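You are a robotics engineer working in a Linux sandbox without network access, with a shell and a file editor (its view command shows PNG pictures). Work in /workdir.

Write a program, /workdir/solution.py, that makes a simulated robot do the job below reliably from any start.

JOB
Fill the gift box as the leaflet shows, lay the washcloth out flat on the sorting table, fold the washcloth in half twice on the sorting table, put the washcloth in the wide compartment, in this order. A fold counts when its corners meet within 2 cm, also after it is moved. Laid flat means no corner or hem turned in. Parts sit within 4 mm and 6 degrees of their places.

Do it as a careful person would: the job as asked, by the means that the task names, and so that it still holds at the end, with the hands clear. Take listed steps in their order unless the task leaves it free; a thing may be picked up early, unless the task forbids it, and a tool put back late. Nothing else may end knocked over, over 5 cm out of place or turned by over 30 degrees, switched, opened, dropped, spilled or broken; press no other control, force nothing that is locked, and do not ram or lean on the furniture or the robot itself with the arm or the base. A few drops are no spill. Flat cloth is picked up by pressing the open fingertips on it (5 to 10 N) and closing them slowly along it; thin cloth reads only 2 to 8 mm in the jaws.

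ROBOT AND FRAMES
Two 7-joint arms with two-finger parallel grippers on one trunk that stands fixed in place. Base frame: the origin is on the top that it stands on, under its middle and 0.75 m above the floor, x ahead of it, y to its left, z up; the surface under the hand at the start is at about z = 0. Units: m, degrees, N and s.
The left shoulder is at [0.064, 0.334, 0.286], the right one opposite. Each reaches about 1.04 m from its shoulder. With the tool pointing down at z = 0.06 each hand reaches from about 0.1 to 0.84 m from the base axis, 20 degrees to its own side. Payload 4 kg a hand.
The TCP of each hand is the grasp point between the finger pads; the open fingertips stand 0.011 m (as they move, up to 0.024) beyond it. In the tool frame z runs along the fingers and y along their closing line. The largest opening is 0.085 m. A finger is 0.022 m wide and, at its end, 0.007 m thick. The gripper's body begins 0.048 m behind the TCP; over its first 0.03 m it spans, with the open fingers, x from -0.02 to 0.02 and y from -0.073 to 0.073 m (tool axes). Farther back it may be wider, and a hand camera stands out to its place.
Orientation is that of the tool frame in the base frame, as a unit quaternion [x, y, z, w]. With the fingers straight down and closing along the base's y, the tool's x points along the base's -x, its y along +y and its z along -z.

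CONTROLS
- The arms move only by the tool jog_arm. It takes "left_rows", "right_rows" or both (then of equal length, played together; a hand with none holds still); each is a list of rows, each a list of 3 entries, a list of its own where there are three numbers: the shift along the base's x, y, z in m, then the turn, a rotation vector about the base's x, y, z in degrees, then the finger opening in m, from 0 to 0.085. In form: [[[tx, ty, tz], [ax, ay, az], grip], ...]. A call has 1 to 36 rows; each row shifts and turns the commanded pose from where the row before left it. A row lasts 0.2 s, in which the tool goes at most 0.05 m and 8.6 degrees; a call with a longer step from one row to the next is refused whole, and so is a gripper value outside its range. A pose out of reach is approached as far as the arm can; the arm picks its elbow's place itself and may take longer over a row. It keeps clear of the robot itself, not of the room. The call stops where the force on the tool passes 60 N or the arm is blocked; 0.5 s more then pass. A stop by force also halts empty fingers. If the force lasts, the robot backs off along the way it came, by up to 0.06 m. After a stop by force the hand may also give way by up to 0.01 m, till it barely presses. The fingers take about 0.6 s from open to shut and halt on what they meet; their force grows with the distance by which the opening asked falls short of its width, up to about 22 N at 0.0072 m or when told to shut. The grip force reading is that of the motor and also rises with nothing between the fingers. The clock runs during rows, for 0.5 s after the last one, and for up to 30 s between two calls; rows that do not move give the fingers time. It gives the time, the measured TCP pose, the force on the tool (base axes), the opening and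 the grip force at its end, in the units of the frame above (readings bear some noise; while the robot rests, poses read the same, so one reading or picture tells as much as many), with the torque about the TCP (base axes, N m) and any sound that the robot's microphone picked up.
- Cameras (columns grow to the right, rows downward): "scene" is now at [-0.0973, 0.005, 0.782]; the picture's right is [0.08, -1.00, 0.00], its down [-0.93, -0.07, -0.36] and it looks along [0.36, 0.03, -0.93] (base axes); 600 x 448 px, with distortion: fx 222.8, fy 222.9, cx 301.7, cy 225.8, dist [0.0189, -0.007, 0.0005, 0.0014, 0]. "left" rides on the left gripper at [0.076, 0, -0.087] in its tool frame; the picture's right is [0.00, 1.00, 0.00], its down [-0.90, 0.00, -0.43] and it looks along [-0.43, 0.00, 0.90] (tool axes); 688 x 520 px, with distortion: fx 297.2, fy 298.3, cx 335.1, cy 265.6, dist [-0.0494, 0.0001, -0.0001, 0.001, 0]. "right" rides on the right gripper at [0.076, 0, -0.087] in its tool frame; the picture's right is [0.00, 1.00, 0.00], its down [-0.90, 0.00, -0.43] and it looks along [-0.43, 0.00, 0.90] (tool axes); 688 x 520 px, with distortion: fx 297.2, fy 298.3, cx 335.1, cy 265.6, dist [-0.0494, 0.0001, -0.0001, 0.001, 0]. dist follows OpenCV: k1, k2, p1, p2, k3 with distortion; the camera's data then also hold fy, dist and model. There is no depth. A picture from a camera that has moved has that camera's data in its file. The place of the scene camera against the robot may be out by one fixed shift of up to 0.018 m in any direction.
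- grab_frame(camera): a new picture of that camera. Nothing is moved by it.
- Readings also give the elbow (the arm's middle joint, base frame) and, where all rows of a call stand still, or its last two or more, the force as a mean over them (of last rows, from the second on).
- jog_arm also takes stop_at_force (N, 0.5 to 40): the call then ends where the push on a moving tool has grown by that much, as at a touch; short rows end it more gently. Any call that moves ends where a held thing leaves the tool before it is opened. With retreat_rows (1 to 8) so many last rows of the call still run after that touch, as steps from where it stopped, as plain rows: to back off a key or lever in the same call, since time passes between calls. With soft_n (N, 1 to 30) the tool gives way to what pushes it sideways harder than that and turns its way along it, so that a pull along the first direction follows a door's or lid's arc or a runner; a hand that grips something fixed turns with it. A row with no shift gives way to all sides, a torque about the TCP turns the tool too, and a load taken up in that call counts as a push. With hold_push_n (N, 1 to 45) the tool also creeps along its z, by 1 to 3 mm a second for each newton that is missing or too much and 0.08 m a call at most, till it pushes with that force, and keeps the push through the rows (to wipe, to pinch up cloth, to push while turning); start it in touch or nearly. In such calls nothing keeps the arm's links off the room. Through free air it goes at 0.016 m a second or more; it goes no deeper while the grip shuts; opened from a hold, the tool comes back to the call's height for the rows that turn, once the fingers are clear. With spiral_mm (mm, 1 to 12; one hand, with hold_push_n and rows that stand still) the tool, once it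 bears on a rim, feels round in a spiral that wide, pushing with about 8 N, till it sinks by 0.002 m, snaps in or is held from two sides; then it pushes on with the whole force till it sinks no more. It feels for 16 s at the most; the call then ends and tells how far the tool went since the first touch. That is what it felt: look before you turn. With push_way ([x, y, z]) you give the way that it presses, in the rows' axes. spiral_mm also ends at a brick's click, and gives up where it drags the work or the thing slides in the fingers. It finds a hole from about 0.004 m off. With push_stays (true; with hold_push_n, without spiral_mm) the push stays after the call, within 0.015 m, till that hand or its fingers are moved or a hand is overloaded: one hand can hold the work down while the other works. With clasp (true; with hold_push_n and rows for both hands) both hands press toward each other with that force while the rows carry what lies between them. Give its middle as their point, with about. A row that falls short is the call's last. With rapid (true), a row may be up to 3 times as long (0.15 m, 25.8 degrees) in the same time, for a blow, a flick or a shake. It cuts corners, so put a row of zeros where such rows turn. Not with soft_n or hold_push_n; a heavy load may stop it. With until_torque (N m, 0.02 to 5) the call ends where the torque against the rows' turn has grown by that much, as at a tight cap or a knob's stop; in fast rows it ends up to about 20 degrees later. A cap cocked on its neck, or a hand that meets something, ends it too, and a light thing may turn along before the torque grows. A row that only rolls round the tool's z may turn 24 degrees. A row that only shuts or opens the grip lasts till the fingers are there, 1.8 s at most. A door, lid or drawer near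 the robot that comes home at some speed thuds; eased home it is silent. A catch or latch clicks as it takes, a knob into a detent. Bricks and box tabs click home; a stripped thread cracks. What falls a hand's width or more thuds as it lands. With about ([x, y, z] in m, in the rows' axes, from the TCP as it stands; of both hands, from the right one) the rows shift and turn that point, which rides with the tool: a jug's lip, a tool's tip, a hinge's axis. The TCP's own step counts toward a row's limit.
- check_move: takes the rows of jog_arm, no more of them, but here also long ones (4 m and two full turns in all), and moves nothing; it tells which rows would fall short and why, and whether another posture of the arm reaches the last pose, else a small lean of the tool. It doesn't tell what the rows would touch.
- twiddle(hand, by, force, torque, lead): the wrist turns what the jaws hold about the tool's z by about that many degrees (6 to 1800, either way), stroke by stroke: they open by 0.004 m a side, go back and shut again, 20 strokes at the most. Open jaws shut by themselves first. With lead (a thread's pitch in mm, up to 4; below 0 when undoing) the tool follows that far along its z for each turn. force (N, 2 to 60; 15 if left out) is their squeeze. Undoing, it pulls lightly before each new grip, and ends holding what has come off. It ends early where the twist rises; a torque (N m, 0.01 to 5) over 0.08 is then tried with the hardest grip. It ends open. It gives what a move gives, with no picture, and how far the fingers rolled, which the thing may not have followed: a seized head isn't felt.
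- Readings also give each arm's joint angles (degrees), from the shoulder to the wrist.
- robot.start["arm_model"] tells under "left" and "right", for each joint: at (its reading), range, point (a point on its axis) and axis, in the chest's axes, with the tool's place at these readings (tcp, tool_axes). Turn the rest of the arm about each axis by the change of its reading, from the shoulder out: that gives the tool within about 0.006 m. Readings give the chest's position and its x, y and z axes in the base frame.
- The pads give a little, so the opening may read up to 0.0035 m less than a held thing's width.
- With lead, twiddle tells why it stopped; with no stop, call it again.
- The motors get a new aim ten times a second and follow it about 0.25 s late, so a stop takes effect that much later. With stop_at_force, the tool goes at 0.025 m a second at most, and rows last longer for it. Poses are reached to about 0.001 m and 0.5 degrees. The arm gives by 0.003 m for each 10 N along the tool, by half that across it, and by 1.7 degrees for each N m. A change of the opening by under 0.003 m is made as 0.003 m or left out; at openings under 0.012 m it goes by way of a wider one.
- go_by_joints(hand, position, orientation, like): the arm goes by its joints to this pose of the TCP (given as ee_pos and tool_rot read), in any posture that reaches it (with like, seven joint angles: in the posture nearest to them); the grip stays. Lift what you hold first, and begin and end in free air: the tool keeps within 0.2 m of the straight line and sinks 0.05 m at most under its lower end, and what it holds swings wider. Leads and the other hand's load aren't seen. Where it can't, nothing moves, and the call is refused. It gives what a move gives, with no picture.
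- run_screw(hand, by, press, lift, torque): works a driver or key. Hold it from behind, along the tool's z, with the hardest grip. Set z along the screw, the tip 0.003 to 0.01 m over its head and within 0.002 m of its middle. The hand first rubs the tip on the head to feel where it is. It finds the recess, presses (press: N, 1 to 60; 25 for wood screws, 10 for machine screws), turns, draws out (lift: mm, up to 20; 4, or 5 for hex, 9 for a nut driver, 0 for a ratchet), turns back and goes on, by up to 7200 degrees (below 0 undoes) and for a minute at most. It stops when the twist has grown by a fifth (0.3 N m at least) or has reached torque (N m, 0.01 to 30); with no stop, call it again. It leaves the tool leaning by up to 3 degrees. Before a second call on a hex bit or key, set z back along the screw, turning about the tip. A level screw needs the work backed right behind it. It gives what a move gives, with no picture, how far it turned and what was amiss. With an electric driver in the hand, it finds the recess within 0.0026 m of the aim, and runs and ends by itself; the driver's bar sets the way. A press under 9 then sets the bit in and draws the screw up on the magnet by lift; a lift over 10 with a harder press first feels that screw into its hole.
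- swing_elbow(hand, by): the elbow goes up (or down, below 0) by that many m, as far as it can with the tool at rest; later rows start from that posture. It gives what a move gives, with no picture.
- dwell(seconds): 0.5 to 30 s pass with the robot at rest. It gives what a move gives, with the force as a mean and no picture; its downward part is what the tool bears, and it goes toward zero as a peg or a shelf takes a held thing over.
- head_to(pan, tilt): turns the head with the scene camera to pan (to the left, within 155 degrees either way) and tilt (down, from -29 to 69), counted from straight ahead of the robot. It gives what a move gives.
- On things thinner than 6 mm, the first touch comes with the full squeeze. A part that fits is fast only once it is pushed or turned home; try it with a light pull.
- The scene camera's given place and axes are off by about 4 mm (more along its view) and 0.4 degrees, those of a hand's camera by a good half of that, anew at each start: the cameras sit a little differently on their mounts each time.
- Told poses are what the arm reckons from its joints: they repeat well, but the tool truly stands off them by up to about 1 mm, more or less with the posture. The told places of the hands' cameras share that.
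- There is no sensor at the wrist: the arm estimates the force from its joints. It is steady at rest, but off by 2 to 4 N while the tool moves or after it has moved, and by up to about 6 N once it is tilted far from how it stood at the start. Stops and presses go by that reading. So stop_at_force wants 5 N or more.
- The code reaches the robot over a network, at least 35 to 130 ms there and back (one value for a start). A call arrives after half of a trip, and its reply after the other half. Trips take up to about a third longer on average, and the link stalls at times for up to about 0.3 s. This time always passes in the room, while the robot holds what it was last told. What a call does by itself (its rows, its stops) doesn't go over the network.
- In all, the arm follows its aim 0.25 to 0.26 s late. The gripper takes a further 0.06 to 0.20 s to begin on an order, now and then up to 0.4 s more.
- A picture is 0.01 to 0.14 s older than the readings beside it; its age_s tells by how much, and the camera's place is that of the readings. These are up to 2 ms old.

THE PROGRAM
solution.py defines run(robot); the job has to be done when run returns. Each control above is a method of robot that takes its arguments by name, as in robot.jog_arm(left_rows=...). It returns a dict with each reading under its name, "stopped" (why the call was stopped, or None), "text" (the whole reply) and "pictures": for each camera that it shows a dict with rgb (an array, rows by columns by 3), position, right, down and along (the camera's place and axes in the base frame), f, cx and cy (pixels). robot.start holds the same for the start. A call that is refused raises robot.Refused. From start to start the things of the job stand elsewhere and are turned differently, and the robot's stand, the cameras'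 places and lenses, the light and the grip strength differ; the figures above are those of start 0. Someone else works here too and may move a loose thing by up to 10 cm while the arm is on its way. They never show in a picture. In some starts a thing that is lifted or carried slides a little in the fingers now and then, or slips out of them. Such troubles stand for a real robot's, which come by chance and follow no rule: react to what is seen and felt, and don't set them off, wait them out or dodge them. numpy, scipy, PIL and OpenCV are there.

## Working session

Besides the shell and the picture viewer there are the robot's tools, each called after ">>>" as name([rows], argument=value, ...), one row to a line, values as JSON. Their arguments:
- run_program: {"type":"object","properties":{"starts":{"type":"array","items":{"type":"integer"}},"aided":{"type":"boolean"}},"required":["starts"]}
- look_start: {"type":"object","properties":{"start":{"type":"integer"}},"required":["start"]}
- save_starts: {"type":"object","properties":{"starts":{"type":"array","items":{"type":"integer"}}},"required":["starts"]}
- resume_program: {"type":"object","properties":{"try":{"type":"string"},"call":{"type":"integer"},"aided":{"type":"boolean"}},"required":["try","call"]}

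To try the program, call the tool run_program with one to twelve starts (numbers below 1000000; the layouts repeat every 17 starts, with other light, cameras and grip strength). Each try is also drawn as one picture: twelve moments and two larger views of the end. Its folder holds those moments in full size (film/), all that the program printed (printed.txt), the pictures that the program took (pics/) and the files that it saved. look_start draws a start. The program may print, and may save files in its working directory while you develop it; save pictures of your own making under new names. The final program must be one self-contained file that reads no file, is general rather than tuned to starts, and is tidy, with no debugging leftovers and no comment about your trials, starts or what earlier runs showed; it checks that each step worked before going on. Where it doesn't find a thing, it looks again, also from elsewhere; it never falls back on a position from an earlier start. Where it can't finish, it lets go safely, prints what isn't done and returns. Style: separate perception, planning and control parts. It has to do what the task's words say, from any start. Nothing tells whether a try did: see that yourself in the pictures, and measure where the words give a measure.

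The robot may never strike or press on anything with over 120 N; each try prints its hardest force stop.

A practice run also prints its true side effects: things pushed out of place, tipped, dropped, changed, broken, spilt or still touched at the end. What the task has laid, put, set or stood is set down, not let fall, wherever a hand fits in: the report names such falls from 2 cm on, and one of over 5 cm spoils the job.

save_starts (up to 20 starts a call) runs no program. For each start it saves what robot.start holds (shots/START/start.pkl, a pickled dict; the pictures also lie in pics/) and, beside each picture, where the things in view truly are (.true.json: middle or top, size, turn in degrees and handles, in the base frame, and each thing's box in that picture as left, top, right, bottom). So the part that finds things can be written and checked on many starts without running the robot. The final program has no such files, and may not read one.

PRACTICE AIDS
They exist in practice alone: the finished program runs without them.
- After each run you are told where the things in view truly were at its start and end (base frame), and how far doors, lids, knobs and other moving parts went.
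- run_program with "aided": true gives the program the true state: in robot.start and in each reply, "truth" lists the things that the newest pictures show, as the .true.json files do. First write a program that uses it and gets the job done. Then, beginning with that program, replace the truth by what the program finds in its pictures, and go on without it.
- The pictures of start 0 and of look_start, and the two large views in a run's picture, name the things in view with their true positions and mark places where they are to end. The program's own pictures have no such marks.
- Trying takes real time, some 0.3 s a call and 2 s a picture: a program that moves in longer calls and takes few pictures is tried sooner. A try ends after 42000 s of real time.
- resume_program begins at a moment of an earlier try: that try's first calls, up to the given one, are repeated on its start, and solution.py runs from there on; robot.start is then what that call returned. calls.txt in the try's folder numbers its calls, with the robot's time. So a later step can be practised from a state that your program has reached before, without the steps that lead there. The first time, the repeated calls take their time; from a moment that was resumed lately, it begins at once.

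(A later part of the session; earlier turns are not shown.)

```bash
cd /workdir; cat src/p_cloth_job.py
```

```text
# ======================================================================================
# The job: the washcloth
# ======================================================================================

class ClothWork(Worker):

    HELD = 0.0013

    def holds(self, hand):
        return self.arms.grip[hand] == 0 and self.arms.opening(hand) > self.HELD

    def check_held(self, *hands):
        if not all(self.holds(hand) for hand in hands):
            raise Failed("the cloth slipped out of the fingers")

    def survey(self, hand, target, height=0.38, z=0.004, yaws=(45, 225, 135, 90, 180, 270)):
        """The cloth's whole outline, looked for at `target` first and then elsewhere."""
        for attempt in range(4):
            pose = plan_view(self.room, hand, at_height(target, 0), height, yaws)
            outline = find_cloth(self.look_from(hand, pose), self.room, z)
            log_outline(self.arms, hand, outline) #DBG
            if outline is not None and (outline.whole or attempt > 1):
                return outline
            if outline is None:
                outline = find_cloth(self.arms.look("scene"), self.room, on_hand=False)
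            if outline is not None:
                target = outline.centre
            height, yaws = height + 0.03, yaws[1:] + yaws[:1]
        raise Failed("the washcloth is not in sight")

    def gets_at(self, hand, pinch):
        return self.arms.can_follow({hand: [pinch.pose(pinch.opening, z) for z in (0.1, 0.0)]})

    def pinch(self, hand, pinch, corner=True):
        """Take the rim; a last look from close above corrects the aim at a corner."""
        arms = self.arms
        above = pinch.pose(pinch.opening, pinch.height + 0.053)
        outline = find_cloth(self.look_from(hand, above), self.room)
        log_outline(self.arms, hand, outline) #DBG
        if outline is None or min(span(p, pinch.point) for p in outline.points) > 0.02:
            raise Failed("the cloth is no longer where it was seen")
        seen = outline.corner_near(pinch.point, 0.015) if corner else None
        if seen is not None:
            pinch = replace(pinch, point=seen.point)
        for slant in (0, 6):
            pinch = replace(pinch, lean=pinch.lean + unit(pinch.inward) * slant)
            arms.go(hand, pinch.pose(pinch.opening, pinch.height))
            if not arms.probe({hand: pinch.pose(pinch.opening, -0.008)}):
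                raise Failed("the fingers did not meet the table")
            z = arms.pose(hand).tip[2] #DBG
            openings = [*np.linspace(pinch.opening, 0.38 * pinch.opening, 4), 0.0, 0.0]
            arms.press(hand, [pinch.pose(opening) for opening in openings], force=8.0)
            print("  pinched", hand, "z %.4f" % z, "op", arms.opening(hand), "gf", arms.reading[hand + "_grip_force"], "lean", np.round(pinch.lean), true_gap(arms.pose(hand).tip)) #DBG
            if self.holds(hand):
                return pinch
            arms.go(hand, arms.pose(hand).raised(0.015))
        raise Failed("the fingers did not catch the cloth")

    def let_go(self, *hands, opening=0.025):
        """Open the hands where they are and lift them off."""
        poses = {hand: self.arms.pose(hand).opened(opening) for hand in hands}
        with suppress(Stopped):
            self.arms.move({hand: [pose, pose, pose.raised(max(0.0, 0.1 - pose.p[2]))]
                            for hand, pose in poses.items()})

    def give_up_hold(self):
        """Lower what the hands still hold onto the table, as far as they can, and let go."""
        paths = {}
        for hand in filter(self.holds, HANDS):
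            pose = self.arms.pose(hand)
            tip = self.spread.at(SIDE[hand] * 0.085, 0.03, 0.04)
            low = plan_pose(self.room, hand, tip, pose.yaw, grips=(0.025,))
            if low is not None and pose.p[2] > 0.08:
                low = low.opened(0.0)
                paths[hand] = [low.raised(pose.p[2] - low.p[2]), low]
        with suppress(Stopped):
            if paths:
                self.arms.move(paths, step=0.03)
        for hand in HANDS:
            self.let_go(hand)

    def first_pinch(self, outline, tried):
        """A pinch for the left hand at the most corner-like place of a crumpled cloth."""
        def promise(corner):
            return (min(corner.flaw, 2.5) - 15 * span(corner.point, outline.centre)
                    + 3 * sum(span(corner.point, point) < 0.02 for point in tried))

        places = [(corner.point, corner.inward) for corner in sorted(outline.corners, key=promise)]
        for index in range(0, len(outline.points), 15):
            middle, way = outline.line(index, -0.015, 0.015)
            places.append((middle, bearing(way) + 90))
        for point, inward in places:
            pinch = plan_pinch(self.room, "left", point, inward, lambda pinch: 0 < pinch.yaw < 200)
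            if pinch and self.gets_at("left", pinch):
                tried.append(point)
                return pinch
        raise Failed("the cloth lies where no hand gets at it")

    def outline_at(self, hand, target, height, yaws):
        pose = plan_view(self.room, hand, at_height(target, 0), height, yaws)
        outline = find_cloth(self.look_from(hand, pose), self.room)
        log_outline(self.arms, hand, outline) #DBG
        if outline is None or not outline.corners:
            raise Failed("no corner of the cloth is in sight")
        return outline

    def trail(self, pinch):
        """Hang the cloth from the left hand and draw it out; returns its outline and far end."""
        arms, way = self.arms, self.lane[1]
        self.park("right")
        self.pinch("left", pinch)
        poses = plan_trail(self.room, self.lane)
        start = arms.pose("left")
        lift = start.blend(poses[0], 0.4)
        arms.go("left", start.raised(0.04), lift.raised(0.3 - lift.p[2]), poses[0], step=0.035)
        arms.wait(0.6)
        arms.go("left", *poses[1:], step=0.03)
        self.check_held("left")
        held = arms.pose("left").tip
        outline = self.outline_at("right", held + unit(way) * 0.28, 0.25, [way + 90, way + 270])
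        end = max(outline.corners, key=lambda corner: span(corner.point, held) - 0.01 * corner.flaw)
        print(" trail length %.3f" % span(end.point, held), "held", true_gap(held), "end", true_gap(end.point), "flaw %.1f" % end.flaw) #DBG
        return outline, end

    def take_corner_and_flank(self, pinch):
        """End with a corner in the left hand and the rim near the opposite one in the right.

        What hangs lowest is always a corner, and from a corner the cloth trails longest.
        """
        for attempt in range(5):
            outline, end = self.trail(pinch)
            held = self.arms.pose("left").tip
            if span(end.point, held) > (0.3 if attempt else 0.33):
                pinch = plan_flank_pinch(self.room, outline, end, held)
                if pinch and self.gets_at("right", pinch):
                    return self.pinch("right", pinch, corner=False)
            self.park("right")
            self.let_go("left")
            pinch = plan_pinch(self.room, "left", end.point, end.inward,
                               lambda pinch: 0 < pinch.yaw < 200)
            if pinch is None:
                break
        raise Failed("no corner came free")

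    def draw_out_hem(self, pinch):
        """Get both ends of a hem into the hands; returns the yaws that may leave it untwisted."""
        arms, spread = self.arms, self.spread
        pinch = self.take_corner_and_flank(pinch)
        paths = plan_drape(self.room, spread, max(pinch.yaw + spread.yaw - self.lane[1], 65))
        self.lift({hand: paths[hand][:2] for hand in HANDS})
        arms.look("left"); print("   hang", true_cloth(), [ab(arms.pose(h).tip) for h in HANDS]) #DBG
        arms.move({hand: paths[hand][2:] for hand in HANDS}, step=0.025)
        self.let_go("right")
        self.check_held("left")
        held = arms.pose("left").tip
        outline = self.outline_at("right", spread.at(0.015, 0.05), 0.22, [spread.yaw + 180])
        for corner in sorted(outline.corners, key=lambda corner: 0.015 * corner.flaw
                             - spread.to_local(corner.point)[1]):
            length = span(corner.point, held)
            print("   apex", ab(corner.point), "len %.3f ang %.0f flaw %.1f" % (length, corner.angle, corner.flaw), true_gap(corner.point)) #DBG
            if corner.flaw < 2 and 0.18 < length < CLOTH_SIDE + 0.01 and spread.to_local(corner.point)[1] > 0:
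                plan = plan_hem_pinch(self.room, "right", corner, held, spread)
                if plan:
                    self.pinch("right", plan[0])
                    return [{"left": spread.yaw + turn, "right": plan[1]} for turn in (0, 180)]
        raise Failed("no side corner landed in the open")

    def take_free_hem(self, outline):
        """Take both ends of a hem that lies open on the leaflet's side, if there is one."""
        for right, left in free_hems(outline):
            if abs(wrap(bearing(right.point - left.point) - self.spread.yaw)) > 50:
                continue
            plans = {"left": plan_hem_pinch(self.room, "left", left, right.point, self.spread),
                     "right": plan_hem_pinch(self.room, "right", right, left.point, self.spread)}
            if all(plans.values()):
                for hand, (pinch, _) in plans.items():
                    self.pinch(hand, pinch)
                squares = {hand: square for hand, (_, square) in plans.items()}
                self.lift({hand: [pose] for hand, pose in plan_stretch(self.spread, squares, SLACK_HEM).items()})
                return squares, span(left.point, right.point) - CLOTH_SIDE + HEM_IN_HAND
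        return None

    def lift(self, paths):
        """Raise the cloth in both hands onto `paths` without pulling it taut on the way."""
        ways = {}
        for hand, path in paths.items():
            part_way = self.arms.pose(hand).blend(path[0], 0.3)
            ways[hand] = [part_way.raised(0.15 - part_way.p[2])] + path
        self.arms.move(ways, step=0.03)
        self.check_held(*HANDS)

    def feel_hem(self, choices):
        """The yaws at which the hem is longest, as a twist shortens it, and its length."""
        arms, felt = self.arms, []

        def slack(squares):
            return {hand: [pose] for hand, pose in plan_stretch(self.spread, squares, SLACK_HEM).items()}

        self.lift(slack(choices[0]))
        for squares in choices:
            arms.move(slack(squares))
            met = arms.probe(plan_stretch(self.spread, squares, HEM_IN_HAND + 0.008), 6.0, step=0.0015)
            self.check_held(*HANDS)
            felt.append((arms.tips_apart() - 0.004 * len(felt), squares))
            print(" felt %.4f" % arms.tips_apart(), squares, met) #DBG
            arms.move(slack(squares))
            if not met:
                break
        length, squares = max(felt, key=lambda pair: pair[0])
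        if length < HEM_IN_HAND - 0.03:
            raise Failed("the hands do not hold the ends of one hem")
        arms.move(slack(squares))
        return squares, length

    def lay_flat(self, squares, length):
        paths = plan_lay(self.room, self.spread, squares, min(length - 0.005, HEM_IN_HAND))
        self.arms.move({hand: paths[hand][:2] for hand in HANDS}, step=0.025)
        self.arms.wait(0.6)
        self.arms.move({hand: paths[hand][2:] for hand in HANDS}, step=0.022)
        self.check_held(*HANDS)
        self.let_go(*HANDS)

    def make_room(self):
        poses = plan_nudge(self.room)
        if poses:
            self.travel("left", poses[0])
            self.arms.go("left", poses[1], poses[1].blend(poses[0], 0.4).raised(0.03), step=0.012)
            self.find_leaflet()
        self.lane, self.spread = plan_lane(self.room), plan_spread(self.room)
        self.strip = plan_strip(self.room, self.spread)
        print("lane", ab(self.lane[0]), self.lane[1], "spread", ab(self.spread.origin), self.spread.yaw + 45) #DBG

    def flatten(self):
        """Returns the flat cloth's frame and the pinches at its far corners."""
        tried, relaid = [], False
        for _ in range(14):
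            try:
                self.park("right")
                outline = self.survey("left", self.spread.origin)
                print("survey t", self.arms.reading["t"], "area %.2f" % (outline.area / CLOTH_SIDE ** 2), "flat", flat_corners(outline) is not None, true_cloth()) #DBG
                plan = flat_corners(outline) and plan_far_pinches(self.room, outline, self.spread.yaw)
                if plan:
                    return plan
                hem = None if relaid else self.take_free_hem(outline)
                relaid = hem is not None
                self.lay_flat(*(hem or self.feel_hem(self.draw_out_hem(self.first_pinch(outline, tried)))))
            except Failed as trouble:
                print("Flattening starts over:", trouble)
                self.give_up_hold()
        raise Failed("the washcloth did not come to lie flat")

    def corner_below(self, cameras, expected, within, flaw):
        """The corner on the table near `expected`, seen by a hand that holds the cloth up."""
        for camera in cameras:
            outline = find_cloth(self.arms.look(camera), self.room)
            log_outline(self.arms, camera, outline) #DBG
            near = [corner.point for corner in outline.corners if corner.flaw < flaw
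                    and span(corner.point, expected) < within] if outline else []
            if near:
                print("   lower", camera, ab(min(near, key=lambda point: span(point, expected)) - expected), true_gap(min(near, key=lambda point: span(point, expected)))) #DBG
                return min(near, key=lambda point: span(point, expected))
        return None

    def fold_onto(self, expected, landings_at):
        """Set the held rim down by the corners near `expected`, which may creep till the last."""
        arms, room = self.arms, self.room
        self.check_held(*expected)
        lower = {hand: self.corner_below((hand, OTHER[hand]), point, 0.06, 2) for hand, point in expected.items()}
        if any(point is None for point in lower.values()):
            raise Failed("the corner to fold onto is not in sight")
        arms.move({hand: landing.approach(room, hand) for hand, landing in landings_at(lower).items()},
                  step=0.02)
        self.check_held(*expected)
        for hand in expected:
            point = self.corner_below((hand,), lower[hand], 0.02, 1)
            lower[hand] = lower[hand] if point is None else point
        paths = {hand: landing.poses(room, hand, (0.0, 0.012, 0.022, 0.03, 0.03))
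                 for hand, landing in landings_at(lower).items()}
        arms.move({hand: path[:1] for hand, path in paths.items()}, step=0.012)
        arms.move({hand: path[1:] + [path[-1].raised(0.02), path[-1].raised(0.08)]
                   for hand, path in paths.items()})

    def fold_first(self, cloth, plans):
        """Both hands take the far hem, draw the cloth away from the robot and fold it toward it."""
        note_order(cloth) #DBG
        for hand, (pinch, _) in plans.items():
            self.pinch(hand, pinch)
        squares = {hand: square for hand, (_, square) in plans.items()}
        self.arms.move(plan_draw_back(self.room, cloth, self.strip, squares), step=0.02)
        self.fold_onto({hand: self.strip.at(side * CLOTH_SIDE / 2, 0) for hand, side in SIDE.items()},
                       first_fold_landings)

    def fold_second(self, outline):
        """The left hand takes the end near the box, draws the cloth on and folds it back."""
        strip, half = open_side(outline, self.strip.yaw), CLOTH_SIDE / 2
        pinch = self.pinch("left", end_pinch(strip), corner=False)
        marks = [(strip.at(half + along, END_PINCH_ASIDE, z), pinch.yaw)
                 for along, z in ((-0.025, 0.05), (0.015, 0.135), (-0.04, 0.125))]
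        self.arms.go("left", *plan_way(self.room, "left", marks, pinch.lean), step=0.02)
        self.fold_onto({"left": strip.at(-0.04, 0)}, lambda lower: second_fold_landings(lower, strip.yaw))

    def check_fold(self, target, z, most):
        """The folded cloth's outline. Corners that miss each other make it longer or wider."""
        self.park("right")
        outline = self.survey("left", target, 0.26, z)
        _, sides = cloth_frame(outline, self.strip.yaw)
        print("  FOLD rect", np.round(sides, 4), "area %.4f" % outline.area, gaps()) #DBG
        if (sides > most).any():
            raise Failed("the corners do not meet")
        return outline

    def stow(self, outline):
        arms = self.arms
        pad, sides = cloth_frame(outline, self.strip.yaw)
        self.park("left")
        pinch = plan_spine_pinch(self.room, pad, sides)
        if pinch is None:
            raise Failed("the folded cloth is out of reach")
        poses = plan_stow(self.room, pad, pinch)
        self.pinch("right", pinch, corner=False)
        arms.go("right", *poses[:3], step=0.02)
        self.check_held("right")
        arms.go("right", *poses[3:6], step=0.02)
        arms.go("right", *poses[6:], step=0.012)
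        self.check_held("right")
        self.let_go("right", opening=0.04)
        self.look_at("right", self.room.box.at(0, WIDE_MIDDLE), 0.25, (45, 135, 225))
        print("  STOWED", gaps(), np.round(self.room.box.to_local(true_corners()[DBG["order"][0]]), 3).tolist()) #DBG

    def pack(self):
        self.make_room()
        for _ in range(3):
            cloth, plans = self.flatten()
            try:
                self.fold_first(cloth, plans)
                self.fold_second(self.check_fold(self.strip.at(0, 0.065), 0.012, (0.295, 0.155)))
                return self.stow(self.check_fold(self.strip.at(0.05, 0.065), 0.02, (0.165, 0.165)))
            except Failed as trouble:
                print("Folding starts over:", trouble)
                self.give_up_hold()
        raise Failed("the washcloth is not folded and packed")
```

```bash
cd /workdir; cat src/k_cloth_plan.py
```

```text
# ======================================================================================
# Planning: the washcloth
# ======================================================================================

# The cloth is worked on between the camera mast and the post of the right arm.
LANE = at_height(SHOULDER["right"] * 0.45, 0)
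HEM_IN_HAND = CLOTH_SIDE - 0.021
SLACK_HEM = HEM_IN_HAND - 0.04


@dataclass
class Pinch:
    """One finger pins the cloth inside its rim and the other sweeps the rim against it."""
    point: np.ndarray
    inward: float
    yaw: float
    lean: np.ndarray
    depth: float = 0.028
    opening: float = 0.038
    height: float = 0.022

    def pose(self, opening, z=0.0):
        pose = Pose.from_tip(at_height(self.point + unit(self.inward) * self.depth, z),
                             self.yaw, self.lean, opening)
        across = pose.rot[:, 1] * np.sign(pose.rot[:, 1] @ unit(self.inward))
        return pose.shifted(-across * opening / 2)


def plan_pinch(room, hand, point, inward, suits=None, lean=0.0, swings=(0, 15, -15), **size):
    """The best pinch of the rim at `point` that is clear and that `suits` what follows."""
    options = sorted(itertools.product(swings, (0, -4, 3), (0, 5, -5, 10, -10, 15, -15)),
                     key=lambda o: abs(o[0]) / 3 + abs(o[1]) + abs(o[2]))
    for swing, more, aside in options:
        way = inward + swing
        for side in (90, -90):
            pinch = Pinch(point, way, way + side,
                          unit(way) * (lean + more) + unit(way + 90) * aside, **size)
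            pinch.yaw = wound(hand, pinch.pose(0.0)).yaw
            poses = [pinch.pose(pinch.opening, 0.003), pinch.pose(0.0, 0.003)]
            if (all(in_reach(hand, pose) for pose in poses + [poses[0].raised(0.07)])
                    and room.clearance(*poses) > 0.002 and (suits is None or suits(pinch))):
                return pinch
    return None


def plan_lane(room):
    """The longest free strip of table through the lane: its far end and its bearing."""
    best = None
    for way in range(-24, 13, 3):
        along = np.arange(0.1, 0.31, 0.005)
        free = room.distance(LANE + along[:, None] * unit(way) + UP * 0.01) > 0.055
        length = along[np.argmin(np.r_[free[:-1], False])]
        if best is None or length - 0.0005 * abs(way + 6) > best[0]:
            best = length - 0.0005 * abs(way + 6), LANE + unit(way) * length, way
    return best[1:]


def plan_way(room, hand, marks, lean=(0, 0, 0)):
    """Poses through `marks`, pairs of a place for the fingertips and a yaw, leant as needed."""
    poses = []
    for tip, yaw in marks:
        pose = plan_pose(room, hand, tip, yaw, poses[-1].lean * 0.7 if poses else lean, margin=0.01)
        if pose is None:
            raise Failed("no room to carry the cloth")
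        poses.append(pose)
    return poses


def plan_trail(room, lane):
    """The left hand hangs the cloth over the far end of the lane and trails it to the near end."""
    far, way = lane
    marks = [(0.0, 0.385), (0.01, 0.35), (0.12, 0.25), (0.18, 0.195), (0.24, 0.14), (0.33, 0.035)]
    return plan_way(room, "left", [(far - unit(way) * along + UP * z, way + 90 - 60 * along)
                                   for along, z in marks])


def plan_flank_pinch(room, outline, end, held):
    """A pinch for the right hand beside the trail's end, well off the cloth's diagonal."""
    axis, options = Frame(held, bearing(end.point - held)), []
    for along in (-0.08, -0.065, -0.05, 0.05, 0.065, 0.08):
        point, way = outline.line(end.index, along - 0.012, along + 0.012)
        options.append((abs(axis.to_local(point)[1]), point, bearing(way) + 90))
    for _, point, inward in sorted(options, key=lambda option: -option[0]):
        pinch = plan_pinch(room, "right", point, inward, lambda pinch: 60 < pinch.yaw < 240)
        if pinch:
            return pinch
    return None


def plan_drape(room, spread, right_yaw):
    """Hung between the hands, the cloth is draped so that its lowest corner lands in the open."""
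    shared = [(0.05, 0.31), (0.125, 0.3), (0.125, 0.26), (0.04, 0.2), (-0.025, 0.13)]
    left = [spread.at(-0.115, v, z) for v, z in shared + [(-0.1, 0.04)]]
    right = [spread.at(0.135, v, z) for v, z in shared] + [spread.at(0.115, -0.05, 0.045)]
    return {"left": plan_way(room, "left", [(tip, spread.yaw + 90) for tip in left]),
            "right": plan_way(room, "right", [(tip, right_yaw) for tip in right])}


def plan_nudge(room):
    """Poses that ease the leaflet back where it leaves too little table for the cloth, or None."""
    u, v, _ = room.leaflet.to_local(SHOULDER["right"])
    by = min(0.038, v + POST_RADIUS + CLOTH_SIDE + 0.052)
    if by < 0.008:
        return None
    z = 0.03
    touch = z * LEAFLET_RIDGE / LEAFLET_HEIGHT - 0.011
    return [wound("left", Pose.from_tip(room.leaflet.at(u, touch + push, z), room.leaflet.yaw + 90))
            for push in (-0.015, by)]


def plan_spread(room):
    """Where the flat cloth has most room. The frame's v points from the robot to the leaflet."""
    side = np.linspace(-1, 1, 11)
    rim = np.concatenate([np.column_stack(pair) for one in (np.ones(11), -np.ones(11))
                          for pair in ((side, one), (one, side))]) * CLOTH_SIDE / 2
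    rim = np.column_stack([rim, np.full(len(rim), 0.003)])
    u, v = np.meshgrid(np.arange(-0.08, 0.081, 0.008), np.arange(-0.03, 0.031, 0.002))
    shifts = np.column_stack([u.ravel(), v.ravel(), np.zeros(u.size)])
    best = None
    for turn in range(-12, 13, 3):
        post = Frame(at_height(SHOULDER["right"], 0), room.leaflet.yaw + turn)
        centres = post.to_base(shifts + [-0.05, POST_RADIUS + CLOTH_SIDE / 2 + 0.02, 0])
        points = centres[:, None] + rim @ post.axes
        far_corners = room.to_leaflet(points[:, [0, 10]]).min(1) - 0.008
        mast = np.linalg.norm(points[..., :2], axis=-1).min(1) - POST_RADIUS
        hand = room.to_robot(centres + [0.11, -CLOTH_SIDE / 2, 0.2] @ post.axes, 0.03)
        tight = np.minimum.reduce([room.distance(points).min(1), far_corners, hand])
        score = (np.minimum(tight, 0.02) + 0.15 * np.minimum(mast, 0.05)
                 + 0.1 * np.minimum(room.to_box(points).min(1), 0.04) - 0.0001 * abs(turn))
        if best is None or score.max() > best[0]:
            best = score.max(), Frame(centres[score.argmax()], post.yaw)
    return best[1]


SIDE = {"left": -1, "right": 1}


def square_yaw(hand, pinch, hem, spread):
    """Yaw at which the hem that leaves a pinch toward `hem` runs untwisted to the other hand."""
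    wanted = spread.yaw + 90 + 90 * SIDE[hand]
    pad_end = pinch.inward + math.copysign(90, wrap(hem - pinch.inward))
    return pinch.yaw + wrap(wanted - hem) + wrap(hem - pad_end)


def plan_hem_pinch(room, hand, corner, far_end, spread, either_way=True):
    """A pinch of `corner` that lets the hem toward `far_end` be laid; with its square yaw."""
    hem = bearing(far_end - corner.point)
    wanted = (0, 180) if hand == "left" and either_way else (180,)

    def suits(pinch):
        return any(abs(square_yaw(hand, pinch, hem, spread) - spread.yaw - turn) < 1
                   for turn in wanted)

    pinch = plan_pinch(room, hand, corner.point, corner.inward, suits)
    return pinch and (pinch, square_yaw(hand, pinch, hem, spread))


def plan_set_down(room, hand, tip, square, turn, lean):
    """Pose that sets a held corner down, turned from the `square` yaw by as much of `turn` as fits."""
    for most in (15, 40):
        for share in (1.0, 0.6, 1.4, 1.8, 0.2):
            pose = plan_pose(room, hand, tip, square + turn * share, lean, (0.0, 0.018), 0.003, most)
            if pose is not None:
                return pose
    raise Failed("no room to set the cloth down")


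def plan_stretch(spread, squares, width):
    """Poses in which the hands hold one hem `width` long, with the cloth hanging free."""
    return {hand: Pose.from_tip(spread.at(SIDE[hand] * width / 2 + 0.015, 0.05, 0.29),
                                squares[hand] - 20 * SIDE[hand], unit(spread.yaw - 90) * 5)
            for hand in HANDS}


def plan_lay(room, spread, squares, width):
    """Paths on which both hands hang the cloth by one hem and lay it down on `spread`."""
    hanging = CLOTH_SIDE - 0.02
    marks = [(0.09, 0.04), (0.0, 0.03), (0.0, 0.012), (0.045, -0.03), (0.09, -0.073),
             (0.135, -0.118), (0.18, -0.163), (0.215, -0.2)]
    paths = {}
    for hand, side in SIDE.items():
        def tip(along, z):
            return spread.at(side * width / 2, along - CLOTH_SIDE / 2, z)
        end = plan_set_down(room, hand, tip(hanging + 0.003, 0.008), squares[hand], -45 * side,
                            np.zeros(3))
        yaws = np.interp([along for along, _ in marks], (0.1, hanging),
                         (squares[hand] - 20 * side, end.yaw))
        paths[hand] = plan_way(room, hand, [(tip(along, hanging + above), yaw)
                                            for (along, above), yaw in zip(marks, yaws)]) + [end]
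    return paths


def plan_far_pinches(room, outline, near_yaw):
    """Frame of the flat cloth and, for each hand, a far corner's pinch and square yaw; or None."""
    cloth, half = cloth_frame(outline, near_yaw)[0], CLOTH_SIDE / 2
    far = {hand: outline.corner_near(cloth.at(side * half, half), 0.04) for hand, side in SIDE.items()}
    if None in far.values():
        return None
    plans = {hand: plan_hem_pinch(room, hand, far[hand], far[OTHER[hand]].point, cloth, False)
             for hand in HANDS}
    return (cloth, plans) if all(plans.values()) else None


def plan_draw_back(room, cloth, strip, squares):
    """Paths that lift the far hem, draw the cloth onto `strip` and bring the hem half way back."""
    half, width = CLOTH_SIDE / 2, HEM_IN_HAND - 0.008
    hem, turn = strip.to_local(cloth.at(0, half))[1], strip.yaw - cloth.yaw
    return {hand: plan_way(room, hand, [
        (cloth.at(side * (width - 0.008) / 2, half - 0.017, 0.03), squares[hand] - 35 * side),
        (strip.at(side * (width - 0.004) / 2, hem - 0.012, 0.055), squares[hand] + turn - 25 * side),
        (strip.at(side * width / 2, 0.172, 0.14), squares[hand] + turn + 5 * side),
        (strip.at(side * width / 2, 0.11, 0.125), squares[hand] + turn + 20 * side)])
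        for hand, side in SIDE.items()}


@dataclass
class Landing:
    """Where a held rim is to be set down: the pinch to undo there, and the way it comes from."""
    pinch: Pinch
    z: float
    back: float

    def approach(self, room, hand):
        tip = self.pinch.pose(0.0, self.z).tip
        return plan_way(room, hand, [(tip + unit(self.back) * along + UP * above, self.pinch.yaw)
                                     for along, above in ((0.05, 0.065), (0.012, 0.03), (0.004, 0.015))])

    def poses(self, room, hand, openings):
        """The hand at each opening; the inner finger stays put, so that it drags nothing."""
        clear = plan_pose(room, hand, self.pinch.pose(0.0, self.z).tip, self.pinch.yaw,
                          grips=(0.0, max(openings)), margin=0.004)
        if clear is None:
            raise Failed("no room to set the fold down")
        return [replace(self.pinch, lean=clear.lean).pose(opening, self.z) for opening in openings]


def first_fold_landings(lower):
    """Both far corners go onto the near ones in `lower`, a little toward the second fold's end.

    The layer that ends up inside the second fold takes a shorter way round than the outer one.
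    """
    hem = Frame(at_height((lower["left"] + lower["right"]) / 2, 0),
                bearing(lower["right"] - lower["left"]))
    return {hand: Landing(Pinch(hem.at(side * (CLOTH_SIDE / 2 + 0.004) - TUNE["ahead"], -TUNE["skew"] * side),
                                hem.yaw + 90 + 45 * side, hem.yaw + 180 + 45 * side, np.zeros(3), TUNE["r1"]),
                          TUNE["z1"], hem.yaw + 90) for hand, side in SIDE.items()}


def second_fold_landings(lower, yaw):
    point = Frame(at_height(lower["left"], 0), yaw).at(0, END_PINCH_ASIDE + 0.002)
    return {"left": Landing(Pinch(point, yaw, yaw + 90, np.zeros(3), TUNE["r2"]), TUNE["z2"], yaw)}


END_PINCH_ASIDE = 0.065
TUNE = dict(ahead=0.011, r1=0.028, z1=0.02, r2=0.043, z2=0.026, skew=0.002)
FOLDED_WIDTH = CLOTH_SIDE / 2 + 0.005


def end_pinch(strip):
    """The pinch for the second fold; `strip` has its origin in the middle of the open side."""
    inward = strip.yaw + 180
    return Pinch(strip.at(CLOTH_SIDE / 2, END_PINCH_ASIDE), inward, strip.yaw + 90, unit(inward) * 10)


def plan_strip(room, spread):
    """Where the cloth should lie after its first fold, so that the hand gets at its far end."""
    best, half = None, CLOTH_SIDE / 2
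    rim = [(u, v, 0.01) for u in np.linspace(-half, half, 7) for v in (0, 0.04, 0.09, FOLDED_WIDTH)]
    for u, v in itertools.product(np.arange(-0.06, 0.021, 0.005), np.arange(-0.04, 0.011, 0.005)):
        strip = Frame(spread.at(u, v), spread.yaw)
        pinch = end_pinch(strip)
        set_down = Pose.from_tip(strip.at(0.014 - half, 0.02, 0.016), strip.yaw + 135, grip=0.025)
        rooms = [room.distance(strip.to_base(rim)).min() - 0.008,
                 room.clearance(pinch.pose(pinch.opening, 0.003)), room.clearance(set_down) + 0.01]
        score = min(*rooms, 0.02) + 0.2 * np.minimum(rooms, 0.03).sum() - 0.02 * abs(u)
        if best is None or score > best[0]:
            best = score, strip, rooms
    print("  strip", ab(best[1].origin), np.round(best[2], 3)) #DBG
    return best[1]


def plan_spine_pinch(room, pad, sides):
    """The pinch that takes all four layers at the second fold, which faces the box."""
    return plan_pinch(room, "right", pad.at(sides[0] / 2, 0), pad.yaw + 180,
                      lambda pinch: plan_stow(room, pad, pinch), 15, (0,),
                      depth=0.045, opening=0.059, height=0.05)


def plan_stow(room, pad, pinch):
    """Poses that lift the pad and draw it over the box's rim, taut, into the wide compartment; or None."""
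    box, start = room.box, pinch.pose(0.0).tip
    yaw = pinch.yaw + wrap(box.yaw - pad.yaw)
    marks = [(start + unit(pad.yaw) * along + UP * z, pinch.yaw, pinch.lean)
             for along, z in ((0.0, 0.05), (0.0, 0.11), (0.03, 0.17))]
    marks += [(box.at(u, WIDE_MIDDLE, z), yaw, unit(box.yaw) * -15) for u, z in (
        (-0.1, 0.165), (-0.07, 0.15), (-0.055, 0.125), (-0.02, 0.095), (0.015, 0.06), (0.034, 0.035))]
    poses = [plan_pose(room, "right", *mark, margin=-1) for mark in marks]
    return poses if all(poses) else None
```

```bash
cd /workdir; cat src/h_cloth_seen.py src/j_room.py src/n_worker.py
```

```text
# ======================================================================================
# Perception: the washcloth
# ======================================================================================

PINK = 0.26


@dataclass
class Corner:
    """A convex corner of the cloth's outline."""
    point: np.ndarray
    inward: float
    angle: float
    blunt: float
    index: int

    @property
    def flaw(self):
        """0 for a crisp right angle, 1 and more for what is unlike the corner of a hem."""
        return max(abs(self.angle - 88) / 20, self.blunt / 0.006)


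class Outline:
    """The cloth's rim on the table: evenly spaced points, anticlockwise."""

    SPACING = 0.002

    def __init__(self, points, seen):
        lengths = np.r_[0, np.cumsum(np.linalg.norm(np.diff(points, axis=0), axis=1))]
        along = np.arange(0, lengths[-1], self.SPACING)
        self.points = np.column_stack([np.interp(along, lengths, points[:, k]) for k in range(3)])
        self.seen = np.interp(along, lengths, seen.astype(float)) > 0.99
        moments = cv2.moments(self.points[:, :2].astype(np.float32) * 1000)
        self.area = moments["m00"] / 1e6
        self.centre = np.array([moments["m10"], moments["m01"], 0]) / moments["m00"] / 1000

    @property
    def whole(self):
        return self.seen.mean() > 0.97

    def stretch(self, index, start, end):
        """Indices of the points from `start` to `end` metres along the rim from `index`."""
        steps = np.arange(round(start / self.SPACING), round(end / self.SPACING) + 1)
        return (index + steps) % len(self.points)

    def line(self, index, start, end):
        """Middle and direction of the rim over a stretch."""
        points = self.points[self.stretch(index, start, end)]
        way = np.linalg.svd(points - points.mean(0))[2][0]
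        return points.mean(0), way * np.sign(way @ (points[-1] - points[0]))

    @cached_property
    def corners(self):
        reach = round(0.016 / self.SPACING)
        back = self.points - np.roll(self.points, reach, 0)
        ahead = np.roll(self.points, -reach, 0) - self.points
        turn = np.degrees(np.arctan2(np.cross(back, ahead)[:, 2], (back * ahead).sum(1)))
        peaks = (turn > 35) & (turn == ndimage.maximum_filter1d(turn, 2 * reach + 1, mode="wrap"))
        found = []
        for index in np.flatnonzero(peaks):
            if not self.seen[self.stretch(index, -0.012, 0.012)].all():
                continue
            (a, into), (b, out) = self.line(index, -0.03, -0.005), self.line(index, 0.005, 0.03)
            angle = 180 - wrap(bearing(out) - bearing(into)) % 360
            if not 15 < angle < 150:
                continue
            apex = crossing(a, into, b, out)
            inward = out - into
            near = self.points[self.stretch(index, -0.012, 0.012)]
            blunt = max(0.0, ((near - apex) @ unit(bearing(inward))).min())
            point = apex + unit(bearing(inward)) * max(0.0, blunt - 0.0015)
            found.append(Corner(point, bearing(inward), angle, blunt, int(index)))
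        return found

    def corner_near(self, point, within):
        near = [corner for corner in self.corners if span(corner.point, point) < within]
        return min(near, key=lambda corner: span(corner.point, point), default=None)

    def rectangle(self):
        """Frame and sides of the tightest rectangle around the rim."""
        centre, sides, yaw = cv2.minAreaRect(self.points[:, :2].astype(np.float32) * 1000)
        return Frame(at_height(centre, 0) / 1000, yaw), np.array(sides) / 1000


def find_cloth(view, room, z=0.004, on_hand=True):
    """Outline of the largest pink patch on the table outside the box, or None."""
    bright = cv2.blur(view.rgb.max(2), (3, 3)) > 0.22 * np.median(view.rgb)
    free = view.past_fingers if on_hand else np.ones_like(bright)
    pink = (view.magenta > PINK) & (view.log_rgb[..., 0] > view.log_rgb[..., 2] - 0.05)
    mask = cv2.morphologyEx((pink & bright & free).astype(np.uint8), cv2.MORPH_OPEN, np.ones((2, 2)))
    mask = np.roll(mask, (-1, -1), (0, 1)) | mask & pink
    open_view = cv2.erode((free & bright).astype(np.uint8), np.ones((7, 7)), borderValue=0)
    best = None
    for contour in cv2.findContours(mask, cv2.RETR_EXTERNAL, cv2.CHAIN_APPROX_NONE)[0]:
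        pixels = contour[::-1 if cv2.contourArea(contour, True) > 0 else 1, 0]
        if cv2.contourArea(contour) < 150 or (view.rays(pixels)[:, 2] > -0.2).any():
            continue
        smooth = ndimage.gaussian_filter1d(pixels.astype(float), 1.0, axis=0, mode="wrap")
        outline = Outline(view.on_level(smooth, z), open_view[pixels[:, 1], pixels[:, 0]] > 0)
        if (outline.area > 0.0012 and not room.over_box(outline.centre)
                and (best is None or outline.area > best.area)):
            best = outline
    return best


def flat_corners(outline):
    """The four corners, anticlockwise, if the outline is that of the whole cloth lying flat."""
    corners = sorted((corner for corner in outline.corners if corner.flaw < 1.3),
                     key=lambda corner: -span(corner.point, outline.centre))[:4]
    corners.sort(key=lambda corner: corner.index)
    if len(corners) < 4 or outline.area < 0.93 * CLOTH_SIDE ** 2:
        return None
    sides = [span(a.point, b.point) for a, b in zip(corners, corners[1:] + corners[:1])]
    return corners if min(sides) > CLOTH_SIDE - 0.018 else None


def cloth_frame(outline, near_yaw):
    """Frame and sides of the rectangle around the cloth, with its u near `near_yaw`."""
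    frame, sides = outline.rectangle()
    yaw = near_yaw + wrap(frame.yaw - near_yaw, 90)
    return Frame(frame.origin, yaw), sides if abs(wrap(yaw - frame.yaw, 180)) < 45 else sides[::-1]


def open_side(outline, near_yaw):
    """Frame along the side of a folded cloth that faces the robot, from the middle of that side."""
    frame, sides = cloth_frame(outline, near_yaw)
    ends = [outline.corner_near(frame.to_base([*(sides * [side, -1] / 2), 0]), 0.035)
            for side in (-1, 1)]
    if None in ends:
        raise Failed("the folded cloth has no square corners")
    return Frame(at_height((ends[0].point + ends[1].point) / 2, 0),
                 bearing(ends[1].point - ends[0].point))


def free_hems(outline):
    """Pairs of crisp corners, in anticlockwise order, with a whole straight hem between them."""
    crisp = [corner for corner in outline.corners if corner.flaw < 1]
    pairs = []
    for a, b in zip(crisp, crisp[1:] + crisp[:1]):
        length = span(a.point, b.point)
        along_rim = (b.index - a.index) % len(outline.points) * outline.SPACING
        if abs(length - CLOTH_SIDE) < 0.025 and along_rim < 1.12 * length:
            pairs.append((a, b))
    return pairs


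# ======================================================================================
# Planning: room and reach
# ======================================================================================

PARKED = {"left": Pose(np.array([0.42, 0.12, 0.38]), 150.0, np.zeros(3), WIDE_OPEN),
          "right": Pose(np.array([0.25, -0.7, 0.28]), 135.0, np.zeros(3), WIDE_OPEN)}


@lru_cache
def hand_hull(opening):
    """Points on the outside of the gripper, its camera and the wrist, in the tool frame."""
    tip, half = finger_length(opening), opening / 2
    edge = np.array([[0.011, half + 0.007, tip], [0.011, half + 0.012, tip - 0.036],
                     [0.02, half + 0.029, tip - 0.041], [0.02, 0.063 + half / 4, -0.055],
                     [0.02, 0.063 + half / 4, -0.065], [0.03, 0.045, -0.085]])
    finger = np.concatenate([np.linspace(a, b, count, endpoint=False)
                             for a, b, count in zip(edge, edge[1:], (8, 4, 4, 2, 4))] + [edge[-1:]])
    fingers = [finger * [x, y, 1] for x in (-1, -0.33, 0.33, 1) for y in (-1, 1)]
    blocks = [list(itertools.product(*sides)) for sides in (
        ((0.064, 0.098), (-0.016, 0.016), (-0.113, -0.08)),
        ((-0.056, -0.028), (-0.02, 0.02), (-0.117, -0.08)),
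        ((0.078,), (-0.046, 0, 0.046), (-0.166, -0.14)))]
    wrist = [unit(angle) * POST_RADIUS + UP * z for angle in range(0, 360, 45)
             for z in np.arange(-0.31, -0.09, 0.035)]
    return np.concatenate(fingers + blocks + [wrist])


def block_distance(points, low, high):
    beyond = np.maximum(np.subtract(low, points), np.subtract(points, high))
    return np.linalg.norm(np.maximum(beyond, 0), axis=-1) + np.minimum(beyond.max(-1), 0)


def post_distance(points, foot, radius, height):
    aside = np.linalg.norm(points[..., :2] - np.asarray(foot)[:2], axis=-1) - radius
    return np.maximum(aside, points[..., 2] - height)


class Room:
    """What the hands and the cloth have to keep clear of."""

    def __init__(self):
        self.leaflet = None
        self.box = None
        self.jars = {}
        self.partitions = []

    def move_box(self, box):
        """The jars share the board with the box."""
        self.jars = {colour: lid.carried(self.box, box) for colour, lid in self.jars.items()}
        self.box = box

    def note_packed(self, part):
        top = part.goal(self.box)
        if part.colour:
            self.jars[part.colour] = top
        else:
            ends = [top.at(side * part.length / 2, 0) for side in (-1, 1)]
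            self.partitions.append(tuple(self.box.to_local(ends)))

    def over_box(self, point):
        return self.box is not None and (abs(self.box.to_local(point)[:2]) < BOX_HALF).all()

    @staticmethod
    def to_robot(points, reserve):
        mast = np.minimum(post_distance(points, (0, 0), POST_RADIUS, 0.06),
                          block_distance(points, (-0.1, -0.028, 0.05), (0.066, 0.028, 0.1)))
        pole = block_distance(points, (-0.12, -0.025, 0.1), (0.015, 0.025, 0.6))
        return np.minimum.reduce([mast, pole] + [
            post_distance(points, SHOULDER[hand], POST_RADIUS, 0.33) - reserve for hand in HANDS])

    def to_leaflet(self, points):
        u, v, z = np.moveaxis(self.leaflet.to_local(points), -1, 0)
        front = (z * LEAFLET_RIDGE - v * LEAFLET_HEIGHT) / math.hypot(LEAFLET_RIDGE, LEAFLET_HEIGHT)
        faces = np.maximum.reduce([front, v - LEAFLET_DEPTH, z - LEAFLET_HEIGHT])
        side = abs(u) - LEAFLET_HALF_WIDTH
        return np.where((side > 0) & (faces > 0), np.hypot(side, faces), np.maximum(side, faces))

    def to_box(self, points):
        local = self.box.to_local(points)
        return np.minimum(
            block_distance(local, (*-BOX_HALF, -1), (*BOX_HALF, BOX_RIM)),
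            block_distance(local, (*(-BOX_HALF - 0.012), -1), (*(BOX_HALF + 0.012), 0.02)))

    def to_walls(self, points):
        """Distance to the open box: its floor, its walls and the strips that are in it."""
        local = self.box.to_local(points)
        ends = [(start, end) for start, end, _ in box_walls()] + self.partitions
        return np.minimum.reduce([local[..., 2] - BOX_FLOOR] + [
            block_distance(local, np.minimum(start, end) - [0.002, 0.002, 1],
                           np.maximum(start, end) + [0.002, 0.002, 0]) for start, end in ends])

    def distance(self, points, reserve=0.0, inside=False):
        points = np.asarray(points)
        distances = [self.to_robot(points, reserve)]
        if self.leaflet:
            distances.append(self.to_leaflet(points))
        if self.box:
            distances.append(self.to_walls(points) if inside else self.to_box(points))
        for lid in self.jars.values():
            local = lid.to_local(points)
            distances += [np.maximum(post_distance(local, (0, 0), radius, top), -JAR_HEIGHT - local[..., 2])
                          for radius, top in ((LID_RADIUS + 0.001, 0.0), (JAR_RADIUS, -0.016))]
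        return np.minimum.reduce(distances)

    def clearance(self, *poses, inside=False):
        """Least room around the hand; the robot keeps a reserve of its own from its posts."""
        hulls = [pose.p + hand_hull(pose.grip) @ pose.rot.T for pose in poses]
        return self.distance(np.concatenate(hulls), 0.013, inside).min()


def in_reach(hand, pose):
    """Whether the arm, elbow up, can take the pose with the yaw as it is counted."""
    wrist = wrist_of(pose)
    if not 0.252 < math.dist(wrist, SHOULDER[hand]) < UPPER_ARM + FOREARM - 0.008:
        return False
    forearm = (wrist - highest_elbow(hand, pose)) / FOREARM
    bend = math.degrees(math.acos(np.clip(forearm @ pose.rot[:, 2], -1, 1)))
    return bend < 114 and 10 < pose.yaw - wrist_bearing(hand, pose) < 350


def leans(most, step=5):
    """Level lean vectors up to `most` degrees, the smallest first."""
    return [np.zeros(3)] + [unit(way) * size for size in range(step, most + 1, step)
                            for way in range(0, 360, 30)]


def plan_pose(room, hand, tip, yaw, lean=(0, 0, 0), grips=(0.0,), margin=0.008, most=40):
    """The pose nearest to the wanted lean that has its fingertips at `tip`, or None."""
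    for extra in leans(most):
        poses = [Pose.from_tip(tip, yaw, extra + lean, grip) for grip in grips]
        if in_reach(hand, poses[0]) and room.clearance(*poses) > margin:
            return poses[0]
    return None


def plan_view(room, hand, target, height, yaws):
    """An open hand whose camera is `height` above `target`, with it in the free part of the picture."""
    for extra in leans(30):
        for yaw in yaws:
            pose = Pose(np.zeros(3), yaw, extra, WIDE_OPEN)
            camera = pose.rot @ [CAMERA_OFFSET, 0, -CAMERA_HEIGHT]
            sight = pose.rot @ [-0.14, 0, 1]
            pose = wound(hand, pose.shifted(target - camera - sight * height))
            if in_reach(hand, pose) and room.clearance(pose) > 0.025:
                return pose
    raise Failed("no place to look from")


def plan_route(room, start, goal, lowest=0.09):
    """Poses that lead from `start` to `goal` over whatever stands between."""
    def clear(a, b):
        return room.clearance(*(a.blend(b, share) for share in np.linspace(0, 1, 13)))

    need = min(0.025, room.clearance(start) - 0.003, room.clearance(goal) - 0.003)
    for height in np.arange(lowest, 0.4, 0.04):
        up = start.raised(max(0.0, height - start.p[2]))
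        over = goal.raised(max(0.0, height - goal.p[2]))
        if clear(up, over) > need:
            break
    return [pose for pose, end in ((up, start), (over, goal)) if pose.p[2] > end.p[2]] + [goal]


# ======================================================================================
# The job: getting to know the table
# ======================================================================================

class Worker:
    """What the steps of the job share: the arms, the room and the ways between places."""

    def __init__(self, arms, room):
        self.arms, self.room = arms, room

    def travel(self, hand, goal, step=0.045):
        """An arm that falls short gets a second go with its elbow raised."""
        with suppress(Stopped):
            return self.arms.go(hand, *plan_route(self.room, self.arms.pose(hand), goal), step=step)
        self.arms.raise_elbow(hand)
        self.arms.go(hand, *plan_route(self.room, self.arms.pose(hand), goal), step=step)

    def park(self, hand):
        arms = self.arms
        if span(arms.pose(hand).p, PARKED[hand].p) < 0.02:
            return
        try:
            self.travel(hand, PARKED[hand])
        except Stopped:
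            if self.room.clearance(arms.pose(hand)) < 0.1 or arms.pose(hand).p[2] < 0.2:
                raise
        arms.raise_elbow(hand)
        arms.unwind(hand, PARKED[hand])

    def look_from(self, hand, pose):
        self.travel(hand, pose)
        return self.arms.look(hand)

    def look_at(self, hand, target, height, yaws):
        return self.look_from(hand, plan_view(self.room, hand, np.asarray(target), height, yaws))

    def find_leaflet(self):
        """Look from high above, ahead of the robot first and then to the sides."""
        for x, y in ((0.3, -0.13), (0.3, 0.05), (0.4, -0.25), (0.2, -0.1), (0.45, 0.1)):
            view = self.look_at("left", (x, y, 0), 0.5, (225, 180, 270))
            fit = spot_leaflet(view, (x, y))
            if fit:
                self.room.leaflet = fit.frame
                return
        raise Failed("the leaflet is not in sight")


class Survey(Worker):

    def rise(self):
        """Nothing is known of the table yet, so the hands first go straight up."""
        poses = {hand: self.arms.pose(hand) for hand in HANDS}
        with suppress(Stopped):
            self.arms.move({hand: [pose.raised(max(0.0, 0.36 - pose.p[2]))]
                            for hand, pose in poses.items()})

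    def find_box(self):
        """Measure the box; its rim and floor also tell how the right camera sits and tints."""
        for x, y in ((0.38, -0.5), (0.3, -0.35), (0.5, -0.35), (0.25, -0.6), (0.5, -0.6)):
            overview = self.look_at("right", (x, y, 0), 0.45, (45, 90, 135))
            fit = spot_box(overview, (x, y))
            if fit:
                self.room.box = box = fit.frame
                views = [self.look_at("right", box.at(0.02, -0.05, BOX_RIM), height, [box.yaw + turn])
                         for height, turn in ((0.2, 90), (0.17, 180), (0.2, 270))]
                fit = fit_box([overview] + views, box, mount_free=True)
            if fit:
                self.room.box, self.arms.mount["right"] = fit.frame, fit.mount
                self.arms.cast["right"] = white_of(views[0], fit.frame)
                print("box", ab(fit.frame.origin), fit.frame.yaw, fit.agreement, fit.mount) #DBG
                return
        raise Failed("the gift box is not in sight")

    def adjust_left_camera(self):
        box = self.room.box
        view = self.look_at("left", box.at(0, 0.03, BOX_RIM), 0.24, [box.yaw + 180, box.yaw + 270])
        fit = fit_box([view], box, NO_PLAY, mount_free=True)
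        if fit:
            self.arms.mount["left"] = fit.mount
        self.arms.cast["left"] = white_of(view, box)

    def read_leaflet(self):
        for u, height in ((0.1, 0.27), (0.13, 0.23), (-0.1, 0.27), (0.0, 0.33)):
            leaflet = self.room.leaflet
            view = self.look_at("left", leaflet.at(u, 0, 0.04), height, [leaflet.yaw + 270])
            rows = read_plan(view, leaflet)
            if rows:
                return rows
            self.find_leaflet()
        raise Failed("the leaflet's plan could not be read")
```

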